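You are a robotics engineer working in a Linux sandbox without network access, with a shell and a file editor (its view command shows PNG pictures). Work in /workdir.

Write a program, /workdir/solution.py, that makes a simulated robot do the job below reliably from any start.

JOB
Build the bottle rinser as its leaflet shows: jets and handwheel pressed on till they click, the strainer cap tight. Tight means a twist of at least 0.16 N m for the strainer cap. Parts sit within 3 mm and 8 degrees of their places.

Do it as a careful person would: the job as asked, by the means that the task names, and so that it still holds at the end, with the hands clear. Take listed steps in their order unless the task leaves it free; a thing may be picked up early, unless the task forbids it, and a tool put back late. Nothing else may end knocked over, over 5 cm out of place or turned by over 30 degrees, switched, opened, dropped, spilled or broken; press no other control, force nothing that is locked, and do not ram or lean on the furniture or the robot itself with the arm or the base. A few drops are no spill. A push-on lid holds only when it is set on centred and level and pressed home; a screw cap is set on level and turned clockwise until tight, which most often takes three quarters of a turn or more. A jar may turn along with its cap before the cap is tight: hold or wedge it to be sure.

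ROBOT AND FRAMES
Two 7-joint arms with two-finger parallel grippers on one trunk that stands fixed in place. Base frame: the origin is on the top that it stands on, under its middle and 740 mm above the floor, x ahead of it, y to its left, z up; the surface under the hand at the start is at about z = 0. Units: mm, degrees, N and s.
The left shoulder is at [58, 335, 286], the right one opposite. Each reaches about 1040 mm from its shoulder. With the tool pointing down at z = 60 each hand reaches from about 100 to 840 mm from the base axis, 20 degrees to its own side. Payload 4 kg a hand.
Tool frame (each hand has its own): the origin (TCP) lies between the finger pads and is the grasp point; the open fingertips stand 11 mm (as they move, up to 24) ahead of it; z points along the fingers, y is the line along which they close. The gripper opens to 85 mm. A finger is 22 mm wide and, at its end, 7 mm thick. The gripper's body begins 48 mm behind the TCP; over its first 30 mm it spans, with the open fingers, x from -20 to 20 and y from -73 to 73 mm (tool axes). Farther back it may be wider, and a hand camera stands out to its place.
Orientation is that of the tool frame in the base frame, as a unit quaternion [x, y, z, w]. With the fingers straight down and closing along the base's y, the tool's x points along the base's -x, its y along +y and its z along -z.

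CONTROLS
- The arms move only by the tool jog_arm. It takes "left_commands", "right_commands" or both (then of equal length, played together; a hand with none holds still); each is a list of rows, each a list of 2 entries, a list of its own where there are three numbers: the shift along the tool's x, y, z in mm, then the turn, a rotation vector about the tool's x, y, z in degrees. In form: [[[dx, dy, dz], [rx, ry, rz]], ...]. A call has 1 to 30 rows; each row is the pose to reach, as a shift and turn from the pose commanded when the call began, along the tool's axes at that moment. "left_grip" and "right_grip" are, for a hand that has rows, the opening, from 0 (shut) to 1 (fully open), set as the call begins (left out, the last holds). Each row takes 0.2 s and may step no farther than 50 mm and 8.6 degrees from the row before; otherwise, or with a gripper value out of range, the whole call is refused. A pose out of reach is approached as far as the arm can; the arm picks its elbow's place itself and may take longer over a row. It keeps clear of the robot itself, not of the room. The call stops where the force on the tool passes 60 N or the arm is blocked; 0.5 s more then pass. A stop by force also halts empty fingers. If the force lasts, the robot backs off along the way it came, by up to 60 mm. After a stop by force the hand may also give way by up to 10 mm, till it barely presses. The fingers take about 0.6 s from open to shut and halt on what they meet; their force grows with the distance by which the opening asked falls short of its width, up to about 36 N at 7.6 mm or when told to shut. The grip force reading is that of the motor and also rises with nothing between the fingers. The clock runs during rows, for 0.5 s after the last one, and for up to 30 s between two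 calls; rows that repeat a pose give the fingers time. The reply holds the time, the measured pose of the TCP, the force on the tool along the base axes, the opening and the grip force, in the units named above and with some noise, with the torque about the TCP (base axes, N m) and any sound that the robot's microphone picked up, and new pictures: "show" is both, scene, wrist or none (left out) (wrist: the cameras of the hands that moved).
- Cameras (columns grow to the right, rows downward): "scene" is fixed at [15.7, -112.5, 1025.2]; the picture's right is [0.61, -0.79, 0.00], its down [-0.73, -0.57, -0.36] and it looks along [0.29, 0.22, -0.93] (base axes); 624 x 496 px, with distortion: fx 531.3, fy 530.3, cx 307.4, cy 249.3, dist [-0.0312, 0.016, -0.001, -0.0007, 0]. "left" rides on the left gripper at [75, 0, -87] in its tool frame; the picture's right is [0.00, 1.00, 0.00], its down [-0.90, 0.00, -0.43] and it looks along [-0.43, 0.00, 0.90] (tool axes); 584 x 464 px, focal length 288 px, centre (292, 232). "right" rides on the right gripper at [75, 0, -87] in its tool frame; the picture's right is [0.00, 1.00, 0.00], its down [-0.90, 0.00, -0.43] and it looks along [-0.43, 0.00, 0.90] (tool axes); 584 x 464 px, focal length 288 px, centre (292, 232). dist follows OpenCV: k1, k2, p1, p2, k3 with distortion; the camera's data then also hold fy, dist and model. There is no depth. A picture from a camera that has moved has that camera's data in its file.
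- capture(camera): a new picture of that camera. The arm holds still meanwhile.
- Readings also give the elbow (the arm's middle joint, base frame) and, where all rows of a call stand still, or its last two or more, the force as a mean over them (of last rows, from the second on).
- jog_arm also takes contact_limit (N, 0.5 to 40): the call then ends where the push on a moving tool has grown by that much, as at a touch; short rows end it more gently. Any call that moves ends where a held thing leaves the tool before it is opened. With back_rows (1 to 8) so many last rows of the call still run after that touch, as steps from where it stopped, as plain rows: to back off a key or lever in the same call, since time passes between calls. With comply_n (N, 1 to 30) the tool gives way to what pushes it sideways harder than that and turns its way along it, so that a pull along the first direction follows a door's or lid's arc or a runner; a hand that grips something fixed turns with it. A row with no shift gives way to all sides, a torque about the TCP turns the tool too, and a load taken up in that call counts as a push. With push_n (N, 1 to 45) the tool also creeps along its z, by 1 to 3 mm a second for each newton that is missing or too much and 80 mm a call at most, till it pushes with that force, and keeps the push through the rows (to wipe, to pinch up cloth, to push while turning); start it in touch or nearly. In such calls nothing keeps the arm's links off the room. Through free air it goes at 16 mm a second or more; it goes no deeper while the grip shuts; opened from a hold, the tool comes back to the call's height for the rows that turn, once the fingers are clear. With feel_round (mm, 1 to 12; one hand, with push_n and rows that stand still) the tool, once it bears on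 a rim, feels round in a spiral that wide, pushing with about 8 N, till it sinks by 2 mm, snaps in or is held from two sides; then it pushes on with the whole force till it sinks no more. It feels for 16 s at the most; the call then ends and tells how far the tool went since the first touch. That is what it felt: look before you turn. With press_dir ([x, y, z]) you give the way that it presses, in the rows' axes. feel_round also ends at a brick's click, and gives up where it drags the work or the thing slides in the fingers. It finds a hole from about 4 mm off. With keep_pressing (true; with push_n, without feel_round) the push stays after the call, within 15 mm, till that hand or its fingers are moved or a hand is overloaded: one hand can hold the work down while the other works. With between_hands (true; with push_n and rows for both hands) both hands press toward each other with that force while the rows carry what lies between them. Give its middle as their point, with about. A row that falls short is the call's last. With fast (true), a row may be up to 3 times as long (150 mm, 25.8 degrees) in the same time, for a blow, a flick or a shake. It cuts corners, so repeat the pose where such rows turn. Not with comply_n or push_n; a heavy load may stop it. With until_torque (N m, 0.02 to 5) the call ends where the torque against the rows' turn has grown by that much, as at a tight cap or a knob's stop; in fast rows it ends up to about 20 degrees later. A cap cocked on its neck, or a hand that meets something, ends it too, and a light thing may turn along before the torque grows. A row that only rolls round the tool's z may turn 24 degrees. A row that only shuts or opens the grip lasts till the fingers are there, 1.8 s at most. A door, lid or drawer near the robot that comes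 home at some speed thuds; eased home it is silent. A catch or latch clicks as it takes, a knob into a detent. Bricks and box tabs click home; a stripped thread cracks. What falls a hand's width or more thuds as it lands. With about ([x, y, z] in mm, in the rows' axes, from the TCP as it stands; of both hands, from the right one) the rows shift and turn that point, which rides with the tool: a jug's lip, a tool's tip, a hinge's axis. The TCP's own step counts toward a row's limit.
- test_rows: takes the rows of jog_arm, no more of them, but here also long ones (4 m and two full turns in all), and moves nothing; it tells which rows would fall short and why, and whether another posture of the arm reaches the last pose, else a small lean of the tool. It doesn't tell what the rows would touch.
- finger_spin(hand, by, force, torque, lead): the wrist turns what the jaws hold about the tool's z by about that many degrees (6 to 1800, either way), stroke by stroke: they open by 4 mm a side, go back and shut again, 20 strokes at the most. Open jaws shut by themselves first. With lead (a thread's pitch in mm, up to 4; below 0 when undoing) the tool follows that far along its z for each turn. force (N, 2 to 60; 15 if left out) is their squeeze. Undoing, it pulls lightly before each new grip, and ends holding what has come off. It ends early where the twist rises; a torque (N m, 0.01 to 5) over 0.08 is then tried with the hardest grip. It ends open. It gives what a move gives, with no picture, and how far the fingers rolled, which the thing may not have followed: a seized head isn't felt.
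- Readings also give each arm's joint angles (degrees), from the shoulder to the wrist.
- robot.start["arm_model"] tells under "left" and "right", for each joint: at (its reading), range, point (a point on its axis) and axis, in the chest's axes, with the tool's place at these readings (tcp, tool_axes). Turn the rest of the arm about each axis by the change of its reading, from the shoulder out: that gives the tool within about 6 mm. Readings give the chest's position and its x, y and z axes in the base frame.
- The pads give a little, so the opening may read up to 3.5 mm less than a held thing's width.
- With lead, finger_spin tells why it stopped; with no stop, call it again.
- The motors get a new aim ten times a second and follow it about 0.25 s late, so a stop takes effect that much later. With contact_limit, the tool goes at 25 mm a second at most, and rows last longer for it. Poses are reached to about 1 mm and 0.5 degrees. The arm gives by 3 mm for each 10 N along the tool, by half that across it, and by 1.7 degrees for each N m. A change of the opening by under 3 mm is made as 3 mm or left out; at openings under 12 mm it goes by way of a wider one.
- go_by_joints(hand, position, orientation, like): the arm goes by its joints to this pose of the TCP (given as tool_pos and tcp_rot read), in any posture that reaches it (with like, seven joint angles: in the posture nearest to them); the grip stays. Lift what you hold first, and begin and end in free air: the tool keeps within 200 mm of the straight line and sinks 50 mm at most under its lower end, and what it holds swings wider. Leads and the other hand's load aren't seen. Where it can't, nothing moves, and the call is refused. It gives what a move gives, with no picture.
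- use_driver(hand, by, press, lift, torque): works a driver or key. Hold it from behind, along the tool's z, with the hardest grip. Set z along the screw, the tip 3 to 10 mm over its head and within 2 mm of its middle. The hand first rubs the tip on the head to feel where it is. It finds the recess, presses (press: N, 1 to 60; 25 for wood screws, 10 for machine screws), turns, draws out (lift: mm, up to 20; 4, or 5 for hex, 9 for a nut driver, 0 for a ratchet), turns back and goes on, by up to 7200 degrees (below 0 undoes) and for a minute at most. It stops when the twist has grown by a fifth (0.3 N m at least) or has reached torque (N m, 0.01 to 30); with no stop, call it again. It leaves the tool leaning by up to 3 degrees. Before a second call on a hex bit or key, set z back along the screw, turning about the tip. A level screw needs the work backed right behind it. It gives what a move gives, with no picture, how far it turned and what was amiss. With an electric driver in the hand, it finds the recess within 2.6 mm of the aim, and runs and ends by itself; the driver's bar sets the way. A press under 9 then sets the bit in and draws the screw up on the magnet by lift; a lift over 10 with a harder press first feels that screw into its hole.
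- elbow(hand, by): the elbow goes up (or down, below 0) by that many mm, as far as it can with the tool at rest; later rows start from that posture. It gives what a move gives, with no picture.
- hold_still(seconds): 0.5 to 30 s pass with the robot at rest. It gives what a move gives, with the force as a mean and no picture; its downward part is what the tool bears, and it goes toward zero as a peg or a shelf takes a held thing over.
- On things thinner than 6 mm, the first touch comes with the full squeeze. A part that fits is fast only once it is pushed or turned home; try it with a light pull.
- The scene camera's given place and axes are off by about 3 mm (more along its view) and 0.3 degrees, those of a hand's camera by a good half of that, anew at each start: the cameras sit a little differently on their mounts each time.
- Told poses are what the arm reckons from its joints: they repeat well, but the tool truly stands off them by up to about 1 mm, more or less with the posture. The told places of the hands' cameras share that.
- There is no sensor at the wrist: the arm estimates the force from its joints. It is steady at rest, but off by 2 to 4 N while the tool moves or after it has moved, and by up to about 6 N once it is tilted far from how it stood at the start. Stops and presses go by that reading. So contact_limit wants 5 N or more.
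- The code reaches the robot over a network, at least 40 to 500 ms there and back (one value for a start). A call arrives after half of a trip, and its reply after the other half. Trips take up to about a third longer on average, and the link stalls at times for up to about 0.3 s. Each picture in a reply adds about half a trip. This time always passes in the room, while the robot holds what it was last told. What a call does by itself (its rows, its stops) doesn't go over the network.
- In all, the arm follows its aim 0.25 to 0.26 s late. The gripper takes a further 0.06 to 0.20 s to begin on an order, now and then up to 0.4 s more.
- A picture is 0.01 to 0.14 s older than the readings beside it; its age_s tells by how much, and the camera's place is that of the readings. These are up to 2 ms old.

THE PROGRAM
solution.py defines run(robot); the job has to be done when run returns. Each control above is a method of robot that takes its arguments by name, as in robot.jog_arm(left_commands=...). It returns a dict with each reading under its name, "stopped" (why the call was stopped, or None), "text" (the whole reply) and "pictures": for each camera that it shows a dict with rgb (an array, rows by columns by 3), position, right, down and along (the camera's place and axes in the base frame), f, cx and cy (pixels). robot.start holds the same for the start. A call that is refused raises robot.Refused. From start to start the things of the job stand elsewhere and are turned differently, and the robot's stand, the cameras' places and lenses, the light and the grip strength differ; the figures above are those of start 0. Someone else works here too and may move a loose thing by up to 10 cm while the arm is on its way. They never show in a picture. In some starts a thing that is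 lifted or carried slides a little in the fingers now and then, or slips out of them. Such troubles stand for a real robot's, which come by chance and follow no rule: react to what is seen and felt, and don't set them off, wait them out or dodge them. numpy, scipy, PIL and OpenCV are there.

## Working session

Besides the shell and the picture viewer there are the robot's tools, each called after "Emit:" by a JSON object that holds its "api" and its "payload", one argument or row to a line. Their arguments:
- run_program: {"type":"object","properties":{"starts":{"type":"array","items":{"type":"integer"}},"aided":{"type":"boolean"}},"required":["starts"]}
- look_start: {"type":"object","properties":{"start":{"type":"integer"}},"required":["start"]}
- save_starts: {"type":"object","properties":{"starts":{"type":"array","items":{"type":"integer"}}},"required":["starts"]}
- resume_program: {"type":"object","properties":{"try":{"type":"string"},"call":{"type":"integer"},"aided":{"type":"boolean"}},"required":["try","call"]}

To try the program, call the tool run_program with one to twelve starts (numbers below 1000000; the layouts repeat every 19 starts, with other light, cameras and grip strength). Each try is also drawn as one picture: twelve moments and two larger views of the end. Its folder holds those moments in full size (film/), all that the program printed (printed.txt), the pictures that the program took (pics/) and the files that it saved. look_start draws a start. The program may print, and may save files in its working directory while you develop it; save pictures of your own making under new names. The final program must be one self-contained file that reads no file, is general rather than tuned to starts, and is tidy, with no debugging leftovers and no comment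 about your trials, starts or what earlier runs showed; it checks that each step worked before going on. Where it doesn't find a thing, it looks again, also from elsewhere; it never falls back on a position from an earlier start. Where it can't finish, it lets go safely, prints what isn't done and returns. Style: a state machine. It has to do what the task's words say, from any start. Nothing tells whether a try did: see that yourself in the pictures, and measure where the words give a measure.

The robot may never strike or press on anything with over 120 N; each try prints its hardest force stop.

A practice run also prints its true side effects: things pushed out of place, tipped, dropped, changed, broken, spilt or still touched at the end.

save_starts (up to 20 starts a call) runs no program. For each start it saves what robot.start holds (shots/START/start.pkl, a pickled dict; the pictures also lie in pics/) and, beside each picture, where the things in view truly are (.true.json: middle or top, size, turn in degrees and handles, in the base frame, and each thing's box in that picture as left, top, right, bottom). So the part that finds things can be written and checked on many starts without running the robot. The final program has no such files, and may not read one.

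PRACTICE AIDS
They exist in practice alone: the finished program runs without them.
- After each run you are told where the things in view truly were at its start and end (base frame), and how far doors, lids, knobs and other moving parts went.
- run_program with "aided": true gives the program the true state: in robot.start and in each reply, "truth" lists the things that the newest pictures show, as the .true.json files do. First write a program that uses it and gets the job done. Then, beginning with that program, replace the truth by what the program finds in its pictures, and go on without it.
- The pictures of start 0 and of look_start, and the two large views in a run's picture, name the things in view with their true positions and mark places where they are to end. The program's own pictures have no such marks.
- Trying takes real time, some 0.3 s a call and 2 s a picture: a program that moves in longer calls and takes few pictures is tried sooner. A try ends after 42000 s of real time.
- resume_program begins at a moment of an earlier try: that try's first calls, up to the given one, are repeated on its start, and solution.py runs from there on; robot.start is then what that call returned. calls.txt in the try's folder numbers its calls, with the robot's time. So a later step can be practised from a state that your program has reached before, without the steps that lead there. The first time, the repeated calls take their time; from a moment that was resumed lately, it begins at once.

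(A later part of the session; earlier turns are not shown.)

```bash
cd /workdir && cat src/e_plan.py; cat devwrap.py; cat jl; cat lg
```

```text
# ---------------------------------------------------------------- planning

# width, shut: the part's width where it is gripped, and the opening asked to hold it.
# band, heights, contact: the stretch of its axis that has this width, places to grip, and the wanted length of contact.
# pitch, spread: the best slant of the hand against it, and a slant by which that may well be missed. A ring is held
# so that the camera looks down its bore, since an error in depth then does no harm.
# mouth, entered, home: the level of its foot over the plate when on its seat's rim, when let go, and when fitted.
Spec = namedtuple("Spec", "width shut band heights contact pitch spread mouth entered home")
SPECS = {"strainer": Spec(17.6, 14.0, (1, 33), (19, 24, 28), 10, 8, 45, 22.4, 8.0, 1.0),
         "cap": Spec(34.6, 28.0, (1, 26), (13, 18), 15, 0, 45, 22.4, 19.0, 12.5),
         "handwheel": Spec(35.6, 28.0, (10, 22), (16,), 11, 0, 45, 19.7, 14.0, 10.0),
         "seal": Spec(34.0, 32.3, (0.5, 8.5), (4.5,), 7, 28, 16, 12.4, 11.0, 0.0),
         "cone": Spec(52.0, 48.0, (12.5, 28), (20,), 13, 10, 30, 12.4, 9.0, 9.0),
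         "jet": Spec(13.6, 0.0, (17, 74), (32, 44, 52, 60), 20, 0, 47, 12.4, 6.0, 3.0)}
RELEASE = 9.0
SPINS = turn(UP, np.arange(0.0, 360.0, 10.0))
BOOM = np.linspace((30, 0, 100, 45), (-130, 0, 780, 55), 14)

Choice = namedtuple("Choice", "cost index pos rot q")
Grasp = namedtuple("Grasp", "cost part pos rot q opening direct")


class Trouble(Exception):
    """Something didn't go as planned."""


def shell(boxes, step):
    """Points on the faces of boxes."""
    points = []
    for low, high in boxes:
        lines = [np.linspace(a, b, int(np.ceil((b - a) / step)) + 1) for a, b in zip(low, high)]
        grid = np.stack(np.meshgrid(*lines), -1).reshape(-1, 3)
        points.append(grid[(np.isclose(grid, low) | np.isclose(grid, high)).any(1)])
    return np.concatenate(points)


@functools.lru_cache(maxsize=None)
def gripper(width, opened):
    """Points (tool frame) on the fingers and on the rest of the hand, as it opens from one width to another."""
    boxes = finger_boxes(width, opened)
    fingers = [0, 1, 5, 6]
    return shell(boxes[fingers], 3.5), shell(np.concatenate([np.delete(boxes, fingers, 0), WRIST_BOXES]), 8.0)


@functools.lru_cache(maxsize=None)
def holds(kind):
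    """Ways to hold a part, in groups of one pitch and height.

    A group gives the part's axes and the places of its foot (tool frame), their costs, and the cost of putting it in so.
    """
    spec, groups = SPECS[kind], []
    tip = finger_reach(spec.width)
    spots = np.array([(x, 0, tip - depth) for x in (0, -3, 3, -5.5, 5.5, -7.5, 7.5)
                      for depth in (0.8, 1.6, 2.4, 3.5, 5, 6.5, 8, 10, 13, 17)])
    line = np.arange(spec.band[0] + 0.25, spec.band[1], 0.5)
    for pitch in range(-100, 101, 10):
        rot = tool_axes(0.0, pitch).T
        slant = ((pitch - spec.pitch) / spec.spread) ** 2 + 0.5 * (pitch < -20) + 6.0 * (pitch > 75)
        for height in spec.heights:
            feet = spots - height * rot[:, 2]
            x, _, z = np.moveaxis(feet[:, None] + line[:, None] * rot[:, 2], 2, 0)
            inside = np.minimum(11 - np.abs(x), np.minimum(tip - z, z - tip + 37))
            length = 0.5 * (inside > 0).sum(1)
            cost = (4 * np.maximum(0, 1 - length / spec.contact) + 0.3 * np.maximum(0, min(6, spec.contact / 2) - inside.max(1))
                    + 0.03 * np.abs(spots[:, 0]))
            good = length > 0.5 * spec.contact
            groups.append((rot, feet[good], cost[good], slant))
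    return groups


def spun(thing, rot):
    """The tool's axes, over all spins about a part's axis, when the part has the given axes in the tool's frame."""
    return frame(thing.axis, UP) @ SPINS @ rot.T


def way_in(rot):
    """The direction, as near to upward as can be, from which open fingers come down over a part."""
    return unit(UP - rot[2, 1] * rot[:, 1])


class Planner:
    """Plans for one arm, clear of the terrain, of the camera's boom and of the other arm."""

    # For the fingers and for the rest of the hand: the least height over the terrain, and the cost of coming
    # within each radius of it. Within the first radius, that height may be missed by GRAZE at the most.
    GRAZE = 2.0
    MARGINS = ((1.4, ((0, 6.0), (2, 3.0), (4, 1.0), (8, 0.4))), (4.0, ((6, 6.0), (10, 1.5), (16, 0.5))))

    def __init__(self, arm, other, terrain, floor, firm=None):
        """The hand travels above the level floor. firm is what it must not touch, if less than the whole terrain."""
        self.arm, self.chain, self.terrain, self.floor, self.firm = arm, arm.chain, terrain, floor, firm or terrain
        self.obstacles = np.concatenate([BOOM, other.chain.balls(other.q)[0], other.column()])

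    def crowding(self, body, pos, rot):
        """The cost of the hand's nearness to things, for a batch of poses; endless where it meets firm ones."""
        cost = np.zeros(len(pos))
        for points, (least, grades) in zip(body, self.MARGINS):
            world = pos[:, None] + points @ rot.transpose(0, 2, 1)
            cells, level = Terrain.cells(world), world[..., 2] - least
            cost[(level + self.GRAZE < self.firm.widened(grades[0][0])[cells]).any(1)] = np.inf
            for radius, price in grades:
                cost += price * (level < self.terrain.widened(radius)[cells]).any(1)
            cost += np.minimum(3 * np.maximum(0, (self.terrain.heights[cells] - level).max(1)), 10)
        return cost

    def room(self, q):
        """How far the arm's links keep from everything, for a batch of postures."""
        balls = self.chain.balls(q)
        links = balls[:, :Chain.LINKS]
        over = (links[..., 2] - links[..., 3] - self.terrain.height(links, 44)).min(1)
        apart = np.linalg.norm(balls[:, :, None, :3] - self.obstacles[:, :3], axis=3)
        return np.minimum(over, (apart - balls[..., 3:] - self.obstacles[:, 3]).min((1, 2)))

    def posture(self, pos, rot):
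        """The best posture for a pose and its cost, which is endless if there is none."""
        q = self.chain.postures(pos, rot)
        if not len(q):
            return None, np.inf
        room, margin, places = self.room(q), self.chain.margin(q), self.chain.forward(q)[0]
        cost = (np.maximum(0, 680 - places[:, 3, 2]) / 300 + (np.maximum(0, 16 - margin) / 9) ** 2
                + np.maximum(0, 50 - room) / 30 + 0.6 * (q[:, 5] < 0) + 0.6 * (q[:, 1] < -10)
                + np.abs(q[:, [0, 2, 4]]).sum(1) / 700 + np.abs(q - self.arm.q).max(1) / 500)
        behind_boom = ((places[:, :6, 0] < 130) & (self.arm.side * places[:, :6, 1] < 130)).any(1)
        cost[(room < 8) | (margin < 3) | behind_boom | (np.abs(q[:, 0]) > 120)] = np.inf
        for shunned in self.arm.shunned:
            cost[np.abs(q - shunned).max(1) < 25] = np.inf
        return q[cost.argmin()], cost.min()

    def choose(self, pos, rot, prior, body, further=None):
        """The cheapest of many tool poses, or None. further(index, posture) gives a cost that is slow to reckon."""
        order = np.argsort(prior)
        best, queue = Choice(np.inf, *[None] * 4), []
        for start in range(0, len(order), 24):
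            batch = order[start:start + 24]
            for cost, index in zip(prior[batch] + self.crowding(body, pos[batch], rot[batch]), batch):
                heapq.heappush(queue, (cost, index))
            floor = prior[order[start + 24]] if start + 24 < len(order) else np.inf
            while queue and queue[0][0] <= floor and queue[0][0] < best.cost - 0.5:
                cost, index = heapq.heappop(queue)
                q, strain = self.posture(pos[index], rot[index])
                cost += strain
                if further and cost < best.cost:
                    cost += further(index, q)
                if cost < best.cost:
                    best = Choice(cost, index, pos[index], rot[index], q)
            if floor >= best.cost - 0.5:
                break
        return best if best.cost < np.inf else None

    def lift(self, points, pos, rot, least, way=UP):
        """How far from a pose, along a way, points of the tool's frame stand well clear of the terrain."""
        lifts = np.arange(least, 180.0, 4.0)
        return lifts[np.argmax(self.clears(points, pos + lifts[:, None] * way, rot[None], 6, 13))]

    def shifted(self, q, pos, rot, rounds=6):
        """The posture that the arm comes to on a short way from q to a pose, or None if it can't."""
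        q, miss = self.chain.follow(q, pos, rot, rounds)
        return q[0] if miss[0] < 1 and self.chain.margin(q)[0] > 1 and self.room(q)[0] > 0 else None

    def vantage(self, point, depth, side, hint):
        """A pose, turned about like the hint, from which the hand's camera shows a point well."""
        pitches = np.repeat((-50, -35, -20, 0, 15, 30, 45), 24)
        rot = tool_axes(np.tile(np.arange(0.0, 360.0, 15.0), 7), pitches)
        pos = point - rot @ (49 - 0.3 * depth, side, depth)
        prior = angle(rot[..., 1], hint[:, 1]) / 120 + ((pitches - 8) / 30) ** 2
        width = int(self.arm.width)
        points = np.concatenate(gripper(width, width))
        return self.choose(pos, rot, prior, gripper(width, width),
                           lambda i, q: 0.0 if self.clears(points, pos[[i]], rot[[i]], 10, 16)[0] else np.inf)

    def placing(self, held, goals):
        """A pose that brings a held part to one of the goals, given with their costs; index tells which."""
        width = SPECS[held.kind].width
        rot = np.concatenate([spun(goal, frame(held.axis)) for goal, _ in goals])
        pos = np.repeat([goal.pos for goal, _ in goals], len(SPINS), 0) - rot @ held.pos
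        prior = np.repeat([cost for _, cost in goals], len(SPINS)) + 3 * np.abs(rot[:, 2, 1]) + 0.5 * (1 + rot[:, 2, 2])
        usable = np.flatnonzero((rot[:, 2, 2] < 0.2) & (np.abs(rot[:, 2, 1]) < 0.5))
        pos, rot = pos[usable], rot[usable]
        best = self.choose(pos, rot, prior[usable], gripper(width, width + RELEASE),
                           lambda i, q: np.inf if self.shifted(q, pos[i] + 70 * UP, rot[i]) is None else 0.0)
        return best and best._replace(index=usable[best.index] // len(SPINS))

    def upright(self, point, width, opened, axis):
        """A pose, fingers down, with the fingertips at a point; they close the way that an axis leans."""
        rot = SPINS @ tool_axes(0.0)
        pos = np.tile(point + finger_reach(width) * UP, (len(rot), 1))
        return self.choose(pos, rot, 8 * np.abs(rot[:, :, 0] @ axis), gripper(width, opened))

    def grips(self, part, opening, direct, noise):
        """Tool poses at which the fingertips go round a part, each with its cost and with how the part is then held."""
        options, tip = [], finger_reach(SPECS[part.kind].width)
        corners = np.array([(x, y * (opening / 2 + 7.5), tip) for x in (-11, 11) for y in (-1, 1)])
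        for axes, feet, costs, slant in holds(part.kind):
            rots = spun(part, axes)
            for rot in rots[(rots[:, 2, 2] < -0.25) & (np.abs(rots[:, 2, 1]) < 0.8)]:
                places = part.pos - feet @ rot.T
                world = places[:, None] + corners @ rot.T
                free = np.flatnonzero((world[..., 2] > self.firm.height(world)).all(1))
                lean = (angle(rot[:, 2], -UP) / 50) ** 2 + abs(rot[2, 1]) + slant * (1.0 if direct else 0.1) + noise()
                low = world[..., 2].min(1) < self.firm.height(world).max(1) + 1.4
                options += [(places[i], rot, costs[i] + lean, Thing(part.kind, feet[i], axes))
                            for i in free[np.argsort((costs + low)[free])[:3]]]
        return options

    def grasp(self, part, goals, direct, noise):
        """The best grasp of a part from which it can be brought to one of the goals, or None."""
        width, found, placings = SPECS[part.kind].width, [], {}
        for gap, price in ((9.0, 0.0), (5.0, 0.8), (2.5, 2.5)):
            options = self.grips(part, width + 2 * gap, direct, noise)
            if not options:
                continue
            pos, rot, prior, helds = (np.array(column) for column in zip(*options))
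            if found and found[-1].cost < price + prior.min() + 1.5:
                break
            body = gripper(width, width + 2 * gap)

            def further(i, q):
                path = pos[i] + np.array([8.0, 18.0, 30.0, 60.0])[:, None] * way_in(rot[i])
                if self.shifted(q, path[-1], rot[i]) is None:
                    return np.inf
                key = (*np.round(helds[i].axis, 2), *np.round(helds[i].pos / 4))
                if key not in placings:
                    placings[key] = self.placing(helds[i], goals)
                swept = self.crowding(body, path, np.tile(rot[i], (len(path), 1, 1))).max()
                return 0.3 * swept + (placings[key].cost if placings[key] else np.inf)

            best = self.choose(pos, rot, prior + price, body, further)
            if best:
                found.append(Grasp(best.cost, part, best.pos, best.rot, best.q, width + 2 * gap, direct))
        return min(found, key=lambda grasp: grasp.cost, default=None)

    def clears(self, points, pos, rot, radius, height):
        world = pos[:, None] + points @ rot.transpose(0, 2, 1)
        return (world[..., 2] > np.maximum(self.terrain.height(world, radius), self.floor) + height).all(1)

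    def leg_cost(self, points, start, end):
        """What a move by the joints costs beyond its length: endless if it would meet something or stray."""
        q = np.linspace(start, end, int(np.abs(end - start).max() / 2.5) + 3)
        places, _, rot = self.chain.forward(q)
        pos = places[:, 7]
        if (segment_distance(pos, pos[0], pos[-1]).max() > 170 or pos[:, 2].min() < min(pos[0, 2], pos[-1, 2]) - 35
                or self.room(q)[1:].min() < 0 or not self.clears(points, pos, rot, 4, 4)[1:].all()):
            return np.inf
        gone = np.abs(q - start).max(1)
        midway = np.minimum(gone, gone[-1] - gone) > 7
        return 0.0 if self.clears(points, pos[midway], rot[midway], 18, 16).all() else 150.0

    def route(self, points, goal, banned):
        """Postures by which the arm can go from where it is to a goal posture, or None."""
        start = self.chain.follow(self.arm.q, self.arm.pos, self.arm.rot)[0][0]
        nodes = [start, goal]
        ends = self.chain.forward(nodes)[0][:, 7]
        for share in (0.0, 0.25, 0.5, 0.75, 1.0):
            q = start + share * (goal - start)
            rot = self.chain.forward(q)[2][0]
            level = ends[0] + share * (ends[1] - ends[0])
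            level[2] = max(level[2], 130.0 * (0 < share < 1))
            nodes += [self.shifted(q, level + lift * UP, rot, 12) for lift in (40, 100, 190)]
        rest = self.posture(self.arm.rest, tool_axes(90.0 * self.arm.side))[0]
        nodes += [] if rest is None else [np.append(rest[:6], roll) for roll in (start[6], goal[6])]
        nodes = [node for node in nodes if node is not None]
        queue, reached = [(0.0, (0,), True)], set()
        while queue:
            cost, path, checked = heapq.heappop(queue)
            if path[-1] in reached or cost == np.inf:
                continue
            if not checked:
                leg = nodes[path[-2]], nodes[path[-1]]
                if not any(np.abs(np.subtract(leg, other)).max() < 3 for other in banned):
                    heapq.heappush(queue, (cost + self.leg_cost(points, *leg), path, True))
                continue
            if path[-1] == 1:
                return [nodes[index] for index in path]
            reached.add(path[-1])
            for index, node in enumerate(nodes):
                heapq.heappush(queue, (cost + 15 + np.abs(node - nodes[path[-1]]).max(), path + (index,), False))
        return None


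# ================================================================ DEV WRAPPER (not part of the final program)
import pickle, time, traceback, sys
_KN={'cup seal':'seal','neck cone':'cone','mesh strainer':'strainer','spray jet':'jet','strainer cap':'cap','valve handwheel':'handwheel'}
np.set_printoptions(precision=1,suppress=True,linewidth=200)
_LOG=[]; _S=dict(n=0,truth=[],t=0,file=None)
def _log(*a):
    line=' '.join(str(x) for x in a); _LOG.append(line)
    if _S['file']: _S['file'].write('%4d %6.1f %s\n'%(_S['n'],_S['t'],line)); _S['file'].flush()
def _err(th):
    tt=[t for t in _S['truth'] if _KN.get(t['name'])==th.kind]
    if not tt: return ''
    t=min(tt,key=lambda t:np.linalg.norm(th.centre-t['centre']))
    return 'err %s tilt %d/%d'%(th.centre-t['centre'],round(angle(th.axis,UP)),t['tilt'])
class _Rec:
    def __init__(s,robot):
        s.robot=robot; s.start=robot.start; s.Refused=robot.Refused; s.calls=[]
    def __getattr__(s,name):
        def call(**k):
            _S['n']+=1
            try: r=getattr(s.robot,name)(**k)
            except s.Refused as e:
                s.calls.append((name,k,'REFUSED '+str(e))); _log('   REFUSED',name,str(e)[:200]); raise
            s.calls.append((name,k,{a:(b if a!='pictures' else {c:{x:y for x,y in p.items() if x!='rgb'} for c,p in b.items()}) for a,b in r.items()}))
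            if r.get('truth') and name=='capture': _S['truth']=r['truth']
            _S['t']=r.get('t',_S['t'])
            if name!='capture':
                h=k.get('hand') or ('left' if 'left_commands' in k else 'right')
                ex=[l[:110] for l in r['text'].split('\n') if not l.startswith(('left_','right_','chest','t:','left joints','right joints','hardest','stops so'))]
                o={a:(round(b,2) if isinstance(b,float) else b) for a,b in k.items() if a not in('hand','like','position','orientation','press_dir') and not a.endswith('commands')}
                _log('     ',name[:3],h[0],o or '',r[h+'_tool_pos'],'F',r[h+'_ft_force'],'w',r[h+'_gripper_width'],ex or '')
            return r
        return call
def _wrap(owner,name,after):
    get=(lambda:owner[name]) if isinstance(owner,dict) else (lambda:getattr(owner,name))
    f=get()
    def g(*a,**k):
        t0=time.process_time(); r=f(*a,**k); after(r,time.process_time()-t0,*a); return r
    if isinstance(owner,dict): owner[name]=g
    else: setattr(owner,name,g)
def _state(name):
    f=getattr(Job,name)
    def g(s):
        _log(name.upper(),s.arm.name,s.step and s.step.kind,s.step and s.step.place)
        _S.setdefault('count',{}); _S['count'][name]=_S['count'].get(name,0)+1
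        if _S.get('hook'): _S['hook'](s,name)
        try: return f(s)
        except Trouble as e:
            _log('!! TROUBLE',e); raise
    setattr(Job,name,g)
for _st in State:
    if _st is not State.DONE: _state(_st.name.lower())
_wrap(Job,'plan_grasp',lambda g,dt,s:_log('   part',s.part.centre,'%.2f'%s.part.score,_err(s.part),'setbacks',s.part.setbacks,'| grasp',g and ('%.1f'%g.cost,g.direct,g.opening,'lean %d'%angle(g.rot[:,2],-UP),str(g.part.seen_from(g.pos,g.rot).pos)),'%.1fs'%dt))
_wrap(globals(),'held_pose',lambda h,dt,old,v,*a:_log('   held',h.pos,'pitch %.1f'%np.degrees(np.arctan2(h.axis[0],-h.axis[2])),'d',h.pos-old.pos,'%.1f'%angle(h.axis,old.axis),'score %.2f'%h.score,_err(h.moved(v.tool_pos,v.tool_rot)),'%.1fs'%dt))
_wrap(globals(),'seated_pose',lambda p,dt,home,*a:_log('   seated',p.pos-home.pos,'tilt %.1f'%angle(p.axis,UP),'score %.2f'%p.score,_err(p),'%.1fs'%dt))
_wrap(Job,'locate_base',lambda ok,dt,s,*a:_log('   base',ok,s.base.pos,'yaw %.2f'%np.degrees(np.arctan2(s.base.rot[1,0],s.base.rot[0,0])),'score %.2f'%s.base.score))
_wrap(Job,'calibrate',lambda v,dt,s:_log('   calibrated',len(v),s.arm.mount[:3],np.degrees(s.arm.mount[3:]).round(2).tolist(),s.base.pos))
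_wrap(Bench,'update',lambda r,dt,b,*a:_log('   update',{k:b.lacking(k) for k in COUNTS if b.lacking(k)},'%.1fs'%dt,*([(p.kind[:4],p.centre.round().astype(int).tolist(),round(p.score,2)) for p in b.loose] if len(a)<2 else [])))
def run(robot):
    rec=_Rec(robot); _S['file']=open('log.txt','w'); t0=time.time()
    try: Job(rec).run()
    except Exception:
        _log(traceback.format_exc()); print(traceback.format_exc()[-900:])
    finally:
        pickle.dump(({k:v for k,v in robot.start.items() if k!='pictures'},rec.calls),open('calls.pkl','wb'))
        print('calls',_S['n'],'t',_S['t'],'real %d cpu %d'%(time.time()-t0,time.process_time()),_S.get('count'))
#!/bin/bash
# jl RUN kind [n]: brief log from the first PICK of a kind
a=$(grep "PICK.*$2" runs/$1/log.txt | head -1 | awk '{print $1}')
B=1 W=${W:-150} ./lg $1 ${4:-$a} 9999 | grep -v "update\|PICK\|EXAMINE\|LEAVE\|ENGAGE" | sed "s/'push_n': /p/; s/, 'feel_round': /f/; s/ setbacks / sb/; s/ [0-9.]*s$//; s/ score / /; s/ pitch / p/" | head -${3:-60}
#!/bin/bash
# lg RUN from to : compact log;  B=1 brief (no jogs without stops, no base lines)
d=/workdir/runs/$1; [ -d $d ] || d=$(ls -d /workdir/runs/$1* | head -1)
awk -v a=${2:-0} -v b=${3:-99999} '$1>=a && $1<=b' $d/log.txt | grep -v "^ *[0-9]* *[0-9.]*       go_ [lr]  \[.*w [0-9.]* $" | sed -e "s/'contact_limit': /cl/; s/'[a-z]*_grip': /grip/; s/ (\(left\|right\) hand)//; s/the force on the tool changed by.*/touch/; s/the [a-z]* tool went since the first touch/went/; s/it sank and bears.*/sank/; s/the held thing left the tool.*/LEFT/; s/stopped in row/row/; s/   */ /g; s/^ //" | { if [ -n "$B" ]; then grep -v "jog [lr].* w [0-9.]* $" | grep -v " base True\| update {} [0-9.]*s$\| CHOOSE \| CARRY \| INSPECT \| RECOVER "; else cat; fi; } | cut -d' ' -f1,3- | cut -c1-${W:-170}
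```

```bash
cd /workdir && cat src/a_geom.py src/b_shapes.py src/c_vision.py; cat dev.py
```

```text
import enum
import functools
import heapq
import re
from collections import namedtuple

import cv2
import numpy as np
from scipy import ndimage
from scipy.spatial.transform import Rotation

UP = np.array([0.0, 0.0, 1.0])
HANDS = ("left", "right")
SIDE = {"left": 1.0, "right": -1.0}


# ---------------------------------------------------------------- geometry

def unit(v):
    v = np.asarray(v, float)
    return v / np.maximum(np.linalg.norm(v, axis=-1, keepdims=True), 1e-9)


def turn(axis, degrees):
    """Rotation matrices about a unit axis; both arguments may be batches."""
    vec = np.asarray(axis, float) * np.radians(degrees)[..., None]
    return Rotation.from_rotvec(vec.reshape(-1, 3)).as_matrix().reshape(vec.shape + (3,))


def heading(degrees):
    a = np.radians(degrees)
    return np.stack([np.cos(a), np.sin(a), np.zeros_like(a)], -1)


def angle(a, b):
    return np.degrees(np.arccos(np.clip(np.sum(unit(a) * unit(b), -1), -1, 1)))


def frame(z, hint=(1.0, 0.0, 0.0)):
    """Axes (as columns) with the given z, and x as near to the hint as can be."""
    x = np.asarray(hint, float) - np.dot(hint, z) * z
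    if np.linalg.norm(x) < 1e-6:
        x = np.cross(z, (0.3, 0.9, 0.1))
    x = unit(x)
    return np.stack([x, np.cross(z, x), z], 1)


def align(a, b):
    """The least rotation that takes direction a to direction b."""
    axis = np.cross(a, b)
    return turn(unit(axis) if np.linalg.norm(axis) > 1e-9 else frame(a)[:, 0], angle(a, b))


def tool_axes(yaw, pitch=0.0):
    """Fingers down, camera toward the heading yaw; pitch swings the fingers toward the camera's side."""
    return turn(UP, yaw) @ turn((0.0, -1.0, 0.0), pitch) @ np.diag([1.0, -1.0, -1.0])


def wrap(degrees):
    return (degrees + 180.0) % 360.0 - 180.0


def segment_distance(points, a, b):
    ab = b - a
    t = np.clip(np.sum((points - a) * ab, -1) / np.maximum(np.sum(ab * ab, -1), 1e-9), 0, 1)
    return np.linalg.norm(points - a - t[..., None] * ab, axis=-1)


# ---------------------------------------------------------------- arm kinematics

class Chain:
    """Forward and inverse kinematics of one arm, from the robot's own model of it."""

    SWIVELS = np.arange(-100.0, 101.0, 10.0)
    # The joint at which a link begins, a share of the link's length, and the arm's radius there.
    BALLS = np.array([(1, 0.5, 50), (1, 0.67, 50), (1, 0.83, 55), (1, 1, 60), (3, 0.2, 50), (3, 0.4, 45), (3, 0.6, 45),
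                      (3, 0.8, 45), (3, 1, 48), (5, 0.18, 45), (5, 0.36, 42), (5, 0.55, 85), (5, 0.75, 90), (5, 0.95, 55)])
    LINKS = 11

    def __init__(self, model, chest):
        points = np.array(list(model["point"]) + [model["tcp"]], float) + chest
        axes = unit(model["axis"])
        tool = np.array(model["tool_axes"], float).T
        for j, reading in enumerate(model["at"]):
            undo = turn(axes[j], -reading)
            points[j + 1:] = (points[j + 1:] - points[j]) @ undo.T + points[j]
            axes[j + 1:] = axes[j + 1:] @ undo.T
            tool = undo @ tool
        self.points, self.axes = points, axes
        self.tool = Rotation.from_matrix(tool).as_matrix()
        self.range = np.array(model["range"], float)
        self.signs = np.sign(axes.sum(1))
        self.shoulder = np.array([points[0, 0], points[0, 1], points[1, 2]])
        self.upper, self.fore, self.hand = np.diff(points[[1, 3, 5, 7], 2])

    def forward(self, q):
        """Joint places with the TCP last, joint axes, and tool axes, for a batch of postures."""
        q = np.atleast_2d(q)
        rot = np.tile(np.eye(3), (len(q), 1, 1))
        places, axes = [np.tile(self.points[0], (len(q), 1))], []
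        for j in range(7):
            axes.append(rot @ self.axes[j])
            rot = rot @ turn(self.axes[j], q[:, j])
            places.append(places[-1] + rot @ (self.points[j + 1] - self.points[j]))
        return np.stack(places, 1), np.stack(axes, 1), rot @ self.tool

    def follow(self, q, pos, rot, rounds=3):
        """The postures near q that reach the pose, and how far they miss it."""
        q = np.array(np.atleast_2d(q), float)
        for _ in range(rounds):
            places, axes, now = self.forward(q)
            twist = Rotation.from_matrix(rot @ now.transpose(0, 2, 1)).as_rotvec()
            error = np.concatenate([pos - places[:, 7], 300.0 * twist], 1)
            jac = np.concatenate([np.cross(axes, places[:, 7:] - places[:, :7]), 300.0 * axes], 2)
            gram = jac.transpose(0, 2, 1) @ jac + 25.0 * np.eye(6)
            q += np.degrees(jac @ np.linalg.solve(gram, error[..., None]))[..., 0].clip(-20, 20)
        return q, np.linalg.norm(pos - self.forward(q)[0][:, 7], axis=1)

    def balls(self, q):
        """Balls (x, y, z, radius) round the upper arm, the forearm, the wrist and the gripper."""
        places = self.forward(q)[0]
        link, share, radius = self.BALLS.T
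        start, end = places[:, link.astype(int)], places[:, link.astype(int) + 2]
        centres = start + share[:, None] * (end - start)
        return np.dstack([centres, np.broadcast_to(radius, centres.shape[:2])])

    def margin(self, q):
        return np.minimum(q - self.range[:, 0], self.range[:, 1] - q).min(-1)

    def postures(self, pos, rot):
        """Postures within the joints' ranges that reach a pose, over all elbow places and flips."""
        wrist = pos - self.hand * rot[:, 2]
        span = np.linalg.norm(wrist - self.shoulder)
        along = (self.upper ** 2 - self.fore ** 2 + span ** 2) / (2 * span)
        if abs(along) >= self.upper:
            return np.zeros((0, 7))
        line = (wrist - self.shoulder) / span
        rim = turn(line, self.SWIVELS) @ frame(line, UP)[:, 0]
        elbow = self.shoulder + along * line + np.sqrt(self.upper ** 2 - along ** 2) * rim
        chain, angles = np.eye(3), []
        for direction in (unit(elbow - self.shoulder), unit(wrist - elbow), rot[:, 2]):
            local = (direction[..., None, :] @ chain)[..., 0, :]
            angles += [np.degrees(np.arctan2(local[:, 1], local[:, 0])), angle(local, UP)]
            chain = chain @ turn(UP, angles[-2]) @ turn((0.0, 1.0, 0.0), angles[-1])
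        rest = chain.transpose(0, 2, 1) @ rot @ self.tool.T
        q = np.stack(angles + [np.degrees(np.arctan2(rest[:, 1, 0], rest[:, 0, 0]))], 1)
        q = np.concatenate([q, q * (1, -1, 1, 1, 1, 1, 1) + (180, 0, 180, 0, 0, 0, 0)])
        q = np.concatenate([q, q * (1, 1, 1, 1, 1, -1, 1) + (0, 0, 0, 0, 180, 0, 180)])
        q = wrap(q * self.signs)
        q = q[self.margin(q) > -3.0]
        if not len(q):
            return q
        q, miss = self.follow(q, pos, rot)
        return q[(miss < 1.0) & (self.margin(q) > 0.0)]


# ---------------------------------------------------------------- shapes

class Lathe:
    """A body of revolution about z.

    A profile row is (radius, height, weight of the edge there, colour of the face that follows),
    going round counterclockwise.
    """

    def __init__(self, profile):
        self.rz = np.array([row[:2] for row in profile], float)
        self.edge_weights = [row[2] for row in profile]
        self.colours = [row[3] for row in profile]
        self.radius, self.height = self.rz.max(0)
        self.middle = np.array([0.0, 0.0, self.height / 2])
        solid = np.zeros((int(self.height * 4) + 9, int(self.radius * 4) + 9), np.uint8)
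        cv2.fillPoly(solid, [np.round(self.rz * 4 + 4).astype(np.int32)], 1)
        solid[:, :4] = solid[:, 4:5]
        self.solid = cv2.erode(solid, np.ones((3, 3), np.uint8)) > 0
        self.skin = self.faces(1.2)[0]
        self.seen = {}

    def sides(self):
        for a, b, colour in zip(self.rz, np.roll(self.rz, -1, 0), self.colours):
            if a[0] + b[0] > 0:
                yield a, b, unit((b[1] - a[1], a[0] - b[0])), colour

    @staticmethod
    def circle(r, z, step):
        count = max(8, 4 * int(np.ceil(np.pi * r / 2 / step)))
        spokes = heading(np.arange(count) * 360.0 / count)
        return r * spokes + z * UP, spokes

    def faces(self, step):
        points, normals, colours = [], [], []
        for a, b, normal, colour in self.sides():
            count = int(np.ceil(np.linalg.norm(b - a) / step))
            for r, z in a + (np.arange(count)[:, None] + 0.5) / count * (b - a):
                ring, spokes = self.circle(r, z, step)
                points.append(ring)
                normals.append(normal[0] * spokes + normal[1] * UP)
                colours += [colour] * len(ring)
        return np.concatenate(points), np.concatenate(normals), np.array(colours)

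    def visible(self, points, eye):
        reach = np.arange(1.0, np.hypot(2 * self.radius, self.height), 1.0)
        path = points[:, None] + unit(eye - points)[:, None] * reach[:, None]
        row = np.clip(np.round(path[..., 2] * 4 + 4).astype(int), 0, self.solid.shape[0] - 1)
        col = np.clip(np.round(np.hypot(path[..., 0], path[..., 1]) * 4 + 4).astype(int), 0, self.solid.shape[1] - 1)
        return ~self.solid[row, col].any(1)

    def trace(self, eye):
        """The edges and coloured faces that an eye in the x-z plane sees."""
        step = 2.5
        points, tangents, weights = [], [], []
        for (r, z), weight in zip(self.rz, self.edge_weights):
            if weight:
                ring, spokes = self.circle(r, z, min(step, r / 3))
                points.append(ring)
                tangents.append(np.cross(UP, spokes))
                weights.append(np.full(len(ring), weight))
        for a, b, normal, _ in self.sides():
            count = int(round(np.linalg.norm(b - a) / step))
            if normal[0] < 0.1 or not count:
                continue
            r, z = (a + (np.arange(count)[:, None] + 0.5) / count * (b - a)).T
            cosine = (r - normal[1] * (eye[2] - z) / normal[0]) / max(eye[0], 1e-6)
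            keep = np.abs(cosine) < 1
            for sign in (-1, 1):
                spokes = heading(sign * np.degrees(np.arccos(cosine[keep])))
                points.append(r[keep, None] * spokes + z[keep, None] * UP)
                tangents.append(normal[0] * UP - normal[1] * spokes)
                weights.append(np.ones(len(spokes)))
        points, tangents, weights = map(np.concatenate, (points, tangents, weights))
        keep = self.visible(points, eye)
        spots, normals, colours = self.faces(4.0)
        facing = np.sum(normals * unit(eye - spots), 1)
        shown = (facing > 0.4) & (colours != "")
        shown[shown] = self.visible(spots[shown], eye)
        return points[keep], tangents[keep], weights[keep], spots[shown], colours[shown]

    def outline(self, eye):
        """Edge points, their tangents and weights, then face points and their colours."""
        offset = eye - self.middle
        key = int(round(angle(offset, UP) / 2)), int(round(6 * np.log(np.linalg.norm(offset))))
        if key not in self.seen:
            tilt = np.radians(2.0 * key[0])
            self.seen[key] = self.trace(self.middle + np.exp(key[1] / 6) * np.array([np.sin(tilt), 0, np.cos(tilt)]))
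        points, tangents, weights, spots, colours = self.seen[key]
        spin = frame(UP, eye).T
        return points @ spin, tangents @ spin, weights, spots @ spin, colours


class Wire:
    """A shape made of straight edges, with bodies of revolution standing on it."""

    def __init__(self, corners, step, posts=()):
        corners = np.array(corners, float)
        points, tangents = [], []
        for a, b in zip(corners, np.roll(corners, -1, 0)):
            count = int(np.linalg.norm(b - a) / step)
            points.append(a + (np.arange(count)[:, None] + 0.5) / count * (b - a))
            tangents.append(np.tile(unit(b - a), (count, 1)))
        self.corners, self.posts = corners, posts
        self.points, self.tangents = np.concatenate(points), np.concatenate(tangents)
        self.middle = corners.mean(0)

    def outline(self, eye):
        found = [(self.points, self.tangents, np.full(len(self.points), 0.5 if self.posts else 1.0))]
        for post, place in self.posts:
            points, tangents, weights = post.outline(eye - place)[:3]
            found.append((points + place, tangents, weights))
        return tuple(map(np.concatenate, zip(*found))) + (np.zeros((0, 3)), np.array([]))


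def rectangle(dx, dy, z=0.0):
    return [(-dx, -dy, z), (dx, -dy, z), (dx, dy, z), (-dx, dy, z)]


# The base's frame lies in the middle of its plate's top, the board's in the middle of its top.
PLATE_Z, RACK_Z, BOARD_Z = 38.0, 28.0, 12.0
BOSS = Lathe([(0, 0, 0, ""), (9, 0, 0.5, ""), (9, 11.7, 0.5, ""), (8, 12.2, 0, ""), (4.1, 12.2, 1, ""), (4.1, 2, 0, ""),
              (0, 2, 0, "")])
HOUSING = Lathe([(0, 0, 0, ""), (19.1, 0, 0.5, ""), (19.1, 11.5, 0.5, ""), (12.7, 12, 0, ""), (12.7, 21.4, 0.7, ""),
                 (12, 22.4, 0, ""), (10.2, 22.4, 0.7, ""), (10.2, 4, 0, ""), (0, 4, 0, "")])
STEM = Lathe([(0, 0, 0, ""), (3.5, 0, 0.5, ""), (3.5, 9.7, 1, ""), (0, 9.7, 0, "")])
BOSS_PLACES = [np.array([x, y, 0.0]) for x in (42.95, -42.95) for y in (70.75, -15.15)]
HOUSING_PLACE = np.array([44.85, -87.7, 0.0])
STEM_PLACE = np.array([-42.85, -87.7, 10.0])


def base_shape(fitted=()):
    """The base with parts (shape, place) fitted on it; each stands in for what it covers."""
    bare = [(BOSS, place) for place in BOSS_PLACES] + [(HOUSING, HOUSING_PLACE), (STEM, STEM_PLACE)]
    posts = {tuple(place[:2]): (shape, place) for shape, place in [*bare, *fitted]}
    return Wire(rectangle(81.5, 112.4, -1.5), 4.0, list(posts.values()))


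SHAPES = {
    "strainer": Lathe([(5.6, 0, 1, "pale"), (9, 0, 1, ""), (9, 3.7, 0.5, ""), (8.6, 3.7, 0, "dim"), (8.6, 30.3, 0, ""),
                       (9, 30.3, 0.5, ""), (9, 34, 1, "pale"), (5.6, 34, 1, "dim")]),
    "cap": Lathe([(13.5, 0, 1, ""), (17.2, 0, 1, "dark"), (17.2, 26, 0.7, ""), (15.3, 28, 0.4, "plain"), (0, 28, 0, ""),
                  (0, 24, 0, "dark"), (13.5, 24, 0, "dark")]),
    "handwheel": Lathe([(3.5, 0, 0.3, "red"), (9.5, 0, 0.6, "red"), (9.5, 10, 0, "red"), (17.3, 10, 1, "red"),
                        (17.3, 22, 1, "red"), (0, 22, 0, ""), (0, 11, 0, ""), (3.5, 11, 0, "")]),
    "seal": Lathe([(10.4, 0, 0, "blue"), (16.2, 0, 0, ""), (16.7, 0.4, 1, "blue"), (17, 8.5, 1, ""), (16.4, 9, 0, "blue"),
                   (10.4, 9, 0, ""), (9.3, 8.1, 0.5, "blue"), (9.4, 1.5, 0.4, "")]),
    "cone": Lathe([(9.2, 0, 0.3, "white"), (17.3, 0, 0.7, "white"), (26, 12.5, 0.2, "white"), (26, 28, 1, "white"),
                   (23, 28, 1, ""), (23, 14, 0, ""), (15.5, 5, 0, ""), (9.2, 5, 0.7, "")]),
    "jet": Lathe([(0, 0, 0, ""), (3.6, 0, 0.3, ""), (3.6, 11, 0, "grey"), (12, 11, 1, "grey"), (12, 14, 0.7, "grey"),
                  (9.5, 15.5, 0, "grey"), (6.5, 15.5, 0, "grey"), (6.5, 67, 1, "orange"), (6.9, 74.5, 0, "orange"),
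                  (2.6, 80, 0.7, ""), (0, 80, 0, "")]),
    "base": base_shape(),
    "board": Wire(rectangle(130, 350), 10.0),
    "leaflet": Wire([(0, -210, 2), (188, -210, 262), (188, 210, 262), (0, 210, 2)], 8.0),
< truncated lines 312-388 >
... 0.0)], np.float32)
MIXES = {"seal": np.array([(0.07, 0.07, 0.07), (-0.7, 0.0, 0.7), (0.0, 0.0, 0.0)], np.float32),
         "handwheel": np.array([(0.07, 0.07, 0.07), (0.8, -0.8, 0.0), (0.0, 0.0, 0.0)], np.float32),
         "board": np.array([(0.0, 0.0, 0.0), (0.4, 0.4, -0.8), (0.0, 0.0, 0.0)], np.float32)}


def sample(image, uv):
    uv = np.asarray(uv, np.float32)
    flat = uv.reshape(-1, uv.shape[-2], 2)
    values = cv2.remap(image, flat[..., 0], flat[..., 1], cv2.INTER_LINEAR, borderMode=cv2.BORDER_REPLICATE)
    return values.reshape(uv.shape[:-1] + image.shape[2:])


def square(size):
    return np.ones((size, size), np.uint8)


class View:
    """One picture of a hand's camera.

    mount is that camera's shared correction (shift and turn); balls (x, y, z, radius) stand for the robot's body.
    """

    def __init__(self, picture, mount, tool_pos, tool_rot, width, balls=()):
        rgb = np.asarray(picture["rgb"], np.float32)[..., :3]
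        self.log = cv2.GaussianBlur(np.log(rgb + 12.0), (0, 0), 0.7)
        self.size = np.array(rgb.shape[1::-1])
        self.f, self.principal = picture["f"], np.array([picture["cx"], picture["cy"]]) - 0.5
        self.told_pos = np.array(picture["position"], float)
        self.told_rot = Rotation.from_matrix(np.stack([picture[k] for k in ("right", "down", "along")], 1)).as_matrix()
        self.mount, self.tool_pos, self.tool_rot = mount, tool_pos, tool_rot
        self.boxes = finger_boxes(width)
        self.refresh()
        self.free_depth = np.full(rgb.shape[:2], 5000, np.uint16)
        for ball in sorted(balls, key=lambda ball: -(ball[:3] - self.pos) @ self.rot[:, 2]):
            ray = ball[:3] - self.pos
            rim = ball[:3] + ball[3] * heading(np.arange(0.0, 360.0, 30.0)) @ frame(unit(ray)).T
            if ((rim - self.pos) @ self.rot[:, 2]).min() > 20:
                cv2.fillConvexPoly(self.free_depth, self.project(rim).astype(np.int32), int(np.linalg.norm(ray)))

    def refresh(self):
        self.pos = self.told_pos + self.told_rot @ self.mount[:3]
        self.rot = self.told_rot @ Rotation.from_rotvec(self.mount[3:]).as_matrix()

    def project(self, points):
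        local = (points - self.pos) @ self.rot
        return self.principal + self.f * local[..., :2] / np.maximum(local[..., 2:], 1e-3)

    def rays(self, uv):
        flat = (np.asarray(uv, float) - self.principal) / self.f
        return np.concatenate([flat, np.ones_like(flat[..., :1])], -1) @ self.rot.T

    def on_level(self, uv, z):
        """Where pixels' rays meet a level; far away for those that don't."""
        rays = self.rays(uv)
        return self.pos + rays * ((self.pos[2] - z) / np.maximum(-rays[..., 2:], 1e-3))

    def shows(self, points, margin=2.0):
        """Which points lie in the picture and not behind the gripper or the robot's body."""
        uv = self.project(points)
        col, row = uv.clip(0, self.size - 1).astype(int).T
        eye = (self.pos - self.tool_pos) @ self.tool_rot
        slope = 1.0 / ((points - self.pos) @ self.tool_rot + 1e-9)[:, None]
        low, high = (self.boxes[:, 0] - margin - eye) * slope, (self.boxes[:, 1] + margin - eye) * slope
        enter, leave = np.minimum(low, high).max(2), np.maximum(low, high).min(2)
        hidden = ((enter < leave) & (enter < 1) & (leave > 0)).any(1)
        hidden |= self.free_depth[row, col] < np.linalg.norm(points - self.pos, axis=1)
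        return ~hidden & (uv > 2).all(1) & (uv < self.size - 3).all(1)

    @functools.lru_cache(maxsize=72)
    def colour(self, name):
        """A map, from 0 to 1, of where the picture has a colour."""
        red, green, blue = np.moveaxis(self.log, 2, 0)
        light = (red + green + blue) / 3
        tint = np.maximum(np.abs(red - green) * 1.3, np.abs((red + green) / 2 - blue))
        usual = np.percentile(light[::8, ::8], 70)
        lead = {"blue": lambda: blue - red - 0.45,
                "red": lambda: np.minimum(red - green - 0.5, 0.6 * (red - green) - (green - blue) - 0.1),
                "orange": lambda: np.minimum(red - green - 0.33, green - blue - 0.3 * (red - green)),
                "yellow": lambda: np.minimum(green - blue - 0.42, 0.36 - (red - green)),
                "dark": lambda: usual - 0.45 - light,
                "plain": lambda: np.minimum(np.minimum(usual - 0.2 - light, 0.5 - tint),
                                            0.2 - cv2.morphologyEx(light, cv2.MORPH_GRADIENT, square(3))),
                "pale": lambda: np.minimum(0.5 - tint, light - cv2.erode(light, square(11)) - 0.25),
                "dim": lambda: cv2.dilate(light, square(25)) - light - 0.2,
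                "grey": lambda: np.minimum(0.55 - tint, usual + 0.2 - light),
                "white": lambda: np.minimum(0.5 - tint, light - usual + 0.7)}[name]()
        return np.clip(0.5 + lead / 0.2, 0, 1).astype(np.float32)

    @functools.lru_cache(maxsize=28)
    def grain(self, kind):
        """The edges' directions as doubled angles, in vectors whose length tends to 1 for a clear edge."""
        mixed = self.log @ MIXES.get(kind, PLAIN_MIX).T
        du, dv = (cv2.Sobel(mixed, cv2.CV_32F, *order, scale=0.125) for order in ((1, 0), (0, 1)))
        uu, vv, uv = (du * du).sum(2), (dv * dv).sum(2), (du * dv).sum(2)
        return np.dstack([uu - vv, 2 * uv]) / (uu + vv + 0.03 ** 2)[..., None]

    def trace(self, thing, others=(), margin=2.0):
        """A thing's edges in the picture (points, pixels, normals, weights), and the share of them that shows."""
        points, tangents, weights = thing.outline(self.pos)[:3]
        keep = self.shows(points, margin)
        for other in others:
            keep &= ~other.hides(points, self.pos)
        points, tangents = points[keep], tangents[keep]
        uv = self.project(points)
        normals = unit(self.project(points + 0.1 * tangents) - uv)[:, ::-1] * (1, -1)
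        return points, uv, normals, weights[keep], weights[keep].sum() / max(weights.sum(), 1e-6)

    def edges(self, kind, uv, normals, reach):
        """Seeks an edge along each normal: its distance in pixels, and how clear it is."""
        steps = np.arange(-reach - 1.0, reach + 1.1, 0.5)
        lines = uv[:, None] + steps[:, None] * normals[:, None]
        across = normals[:, None, ::-1] * (1, -1)
        profile = sum(sample(self.log, lines + shift * across) for shift in (-1, 0, 1)) / 3
        profile = profile @ MIXES.get(kind, PLAIN_MIX).T
        slope = np.linalg.norm(profile[:, 2:] - profile[:, :-2], axis=2)
        before, here, after = slope[:, :-2], slope[:, 1:-1], slope[:, 2:]
        merit = ((here >= before) & (here > after)) * np.sqrt(here) * np.exp(-0.8 * (steps[2:-2] / reach) ** 2)
        rows, best = np.arange(len(uv)), merit.argmax(1)
        before, here, after = before[rows, best], here[rows, best], after[rows, best]
        offset = steps[2:-2][best] + 0.25 * (before - after) / np.minimum(before - 2 * here + after, -1e-6)
        found = merit[rows, best] > 0
        return offset * found, found * here ** 2 / (here ** 2 + 0.03 ** 2)


def fit(thing, views, slack, reaches=(4, 3, 2, 2, 1.5), axes=np.eye(3), others=(), margin=2.0, calibrate=False):
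    """Moves a thing till its edges lie on those of the pictures.

    slack is how far it may be expected to shift along and turn about the given axes (mm, degrees).
    With calibrate, the mount of the pictures' camera is corrected as well.
    """
    thing = thing.shifted(0.0)
    scale = np.array([1, 1, 1] + [np.pi / 180] * 3)
    prior = 1.0 / np.concatenate([np.array(slack) * scale, np.array([2, 2, 3, 0.25, 0.25, 0.25]) * scale]) ** 2
    count = 12 if calibrate else 6
    moved = np.zeros(12)
    for reach in reaches:
        rows, misses, trust = [], [], []
        for view in views:
            points, uv, normals, weights, _ = view.trace(thing, others, margin)
            if len(points) < 8:
                continue
            offset, clear = view.edges(thing.kind, uv, normals, reach)
            local = (points - view.pos) @ view.rot
            lean = -np.sum(normals * local[:, :2], 1, keepdims=True) / local[:, 2:]
            pull = np.hstack([normals, lean]) * view.f / local[:, 2:]
            world = pull @ view.rot.T
            rows.append(np.hstack([world @ axes, np.cross(points - thing.centre, world) @ axes,
                                   -pull, -np.cross(local, pull)])[:, :count])
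            misses.append(offset)
            trust.append(weights * clear)
        if not rows:
            break
        rows, misses, trust = map(np.concatenate, (rows, misses, trust))
        if calibrate:
            moved[6:] = views[0].mount
        step = np.zeros(count)
        for spread in (reach, reach / 2, reach / 3):
            weighted = rows.T * trust / (1 + ((misses - rows @ step) / spread) ** 2) ** 2
            step = np.linalg.solve(weighted @ rows + np.diag(prior[:count]),
                                   weighted @ misses - (prior * moved)[:count])
        moved[:count] += step
        spin = Rotation.from_rotvec(axes @ step[3:6]).as_matrix()
        centre = thing.centre
        thing.pos, thing.rot = centre + axes @ step[:3] + spin @ (thing.pos - centre), spin @ thing.rot
        if calibrate:
            views[0].mount += step[6:]
            for view in views:
                view.refresh()
    return thing
import pickle,time,glob,json,sys
from tools import *
import os
for f in sorted(glob.glob('/workdir/src/*.py')): exec(compile(open(f).read(),f,'exec'))
np.set_printoptions(precision=2,suppress=True,linewidth=170)
def load(f):
    V,T=pickle.load(open(f,'rb')); M={h:np.zeros(6) for h in HANDS}; out=[]
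    for v in V:
        w=View(v['pic'],M[v['hand']],np.array(v['pos']),Rotation.from_quat(v['quat']).as_matrix(),v['w']); w.name=v['name']; w.hand=v['hand']; w.pic=v['pic']; out.append(w)
    return out,T,M
KN={'cup seal':'seal','neck cone':'cone','mesh strainer':'strainer','spray jet':'jet','strainer cap':'cap','valve handwheel':'handwheel'}
def draw(view,things,box=None,s=4,half=None,margin=2.0,gamma=0.8):
    im=(255*(bgr(view.pic)/255.)**gamma).astype(np.uint8)
    if half:
        c=view.project(things[0].centre); box=(int(c[0])-half,int(c[1])-half,int(c[0])+half,int(c[1])+half)
    if box is None: box=(0,0,im.shape[1],im.shape[0])
    M=np.array([[s,0,-box[0]*s+(s-1)/2],[0,s,-box[1]*s+(s-1)/2]],float)
    im=cv2.warpAffine(im,M,((box[2]-box[0])*s,(box[3]-box[1])*s),flags=cv2.INTER_CUBIC)
    for t in things:
        for u in view.trace(t,margin=margin)[1]:
            p=M@np.r_[u,1]; cv2.circle(im,(int(p[0]*8),int(p[1]*8)),8 if s>1 else 4,(255,0,255) if t.kind!='handwheel' else (0,255,0),-1,cv2.LINE_AA,3)
    return im
def ringfit(pairs,kind,place,r,z,shape,reach=1.5,free=(1,1,1,1)):
    # pairs: (view,thing); returns refined x,y,z,r of one edge circle
    x=np.array([place[0],place[1],place[2]+z,r],float)
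    for it in range(5):
        A=[];b=[];w=[]
        for v,t in pairs:
            ring0,sp=Lathe.circle(r,z,1.5)
            vis=shape.visible(ring0,(v.pos-t.pos)@t.rot-place)
            P=t.at(x[:3]+x[3]*sp); k=vis&v.shows(P)
            if k.sum()<4: continue
            P=P[k]; sp=sp[k]; uv=v.project(P)
            n=unit(v.project(P+0.1*np.cross(UP,sp)@t.rot.T)-uv)[:,::-1]*(1,-1)
            off,cl=v.edges(kind,uv,n,reach)
            J=[np.sum((v.project(P+0.01*d@t.rot.T)-uv)*n,1)*100 for d in (np.eye(3)[0],np.eye(3)[1],UP,sp)]
            A.append(np.stack(J,1)*free); b.append(off); w.append(cl)
        if not A: return None
        A,b,w=map(np.concatenate,(A,b,w)); ww=w/(1+(b/0.8)**2)**2
        x+=np.linalg.solve(A.T*ww@A+np.eye(4)*0.5,A.T*ww@b)
    return x.round(2).tolist(), len(b), round(float(w.mean()),2), round(float(np.median(np.abs(b[w>0.3]))),2)
def calib(V,T):
    c=[t for t in T if t['name']=='rinser base'][0]['centre']
    for h in HANDS:
        b=fit(Thing('base',[c[0]-11,c[1],38],np.eye(3)),[v for v in V if v.hand==h and v.name=='base'],[20,20,3,.05,.05,5],(6,6,4,4,3,3,2,2,2,2),calibrate=True)
    for v in V: v.refresh()
    return b
class Run:
    """Recorded run: views by call number."""
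    def __init__(s,name):
        s.dir=sorted(glob.glob(f'/workdir/runs/{name}*'))[0] if not os.path.isdir(name) else name
        s.start,s.calls=pickle.load(open(s.dir+'/calls.pkl','rb'))
        s.mount={h:np.zeros(6) for h in HANDS}
        files=sorted([f for f in glob.glob(s.dir+'/pics/*.png') if not os.path.basename(f).startswith('000_')],key=lambda f:int(os.path.basename(f).split('_')[0]))
        s.files=dict(zip([i+1 for i,c in enumerate(s.calls) if c[0]=='capture'],files))
        for l in open(s.dir+'/log.txt'):
            m=re.search(r'^ *(\d+).*calibrated \d+ \[(.*?)\] \[(.*?)\]',l)
            if m:
                h=s.calls[int(m[1])-1][1]['camera']
                s.mount[h][:]=np.r_[np.array(m[2].replace(',',' ').split(),float),np.radians(np.array(m[3].split(','),float))]
    def reading(s,n):
        for i in range(n-1,-1,-1):
            r=s.calls[i][2]
            if isinstance(r,dict) and 'left_tool_pos' in r: return r
        return s.start
    def truth(s,n): return s.calls[n-1][2].get('truth',[])
    def view(s,n):
        name,k,r=s.calls[n-1]; assert name=='capture',name
        h=k['camera']; p=dict(r['pictures'][h]); p['rgb']=cv2.imread(s.files[n])[:,:,::-1]
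        q=s.reading(n)
        C=np.stack([p[k] for k in('right','down','along')],1); rot=Rotation.from_matrix(C@np.array([[0,-0.9028,-0.43],[1,0,0],[0,-0.43,0.9028]]).T).as_matrix()
        v=View(p,s.mount[h],p['position']-rot@(75.05,0.2,-87.7),rot,q[h+'_gripper_width'])
        v.pic=p; v.hand=h; v.n=n
        return v
def heldthing(kind,pos,pitch): return Thing(kind,pos,frame(np.array([np.sin(np.radians(pitch)),0,-np.cos(np.radians(pitch))])))
class Stop(Exception): pass
class Replay:
    class Refused(Exception): pass
    def __init__(s,run,until=10**9): s.run=run; s.start=run.start; s.n=0; s.until=until
    def __getattr__(s,name):
        def call(**k):
            if s.n>=s.until: raise Stop()
            nm,kk,r=s.run.calls[s.n]; s.n+=1
            if nm!=name: print('DIVERGED at',s.n,name,'recorded',nm); raise Stop()
            if isinstance(r,str): raise s.Refused(r)
            r=dict(r)
            if name=='capture':
                h=kk['camera']; r['pictures']={h:dict(r['pictures'][h],rgb=cv2.imread(s.run.files[s.n])[:,:,::-1])}
            return r
        return call
def replay(name,until):
    R=Run(name); J=Job(Replay(R,until))
    try: J.run()
    except Stop: pass
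    return J,R
def topview(J,views=(),s=1):
    h=J.bench.terrain().heights
    im=cv2.applyColorMap(np.clip(h*2.5,0,255).astype(np.uint8),cv2.COLORMAP_TURBO)
    im[J.bench.barred]//=2
    return np.ascontiguousarray(im[::-1,::-1][100:500,100:800])
def sub(f,a,b):
    f='/workdir/src/'+[x for x in sorted(os.listdir('/workdir/src')) if x[0]==f][0] if len(f)==1 else f
    s=open(f).read(); assert s.count(a)==1,(f,a,s.count(a)); open(f,'w').write(s.replace(a,b))
```

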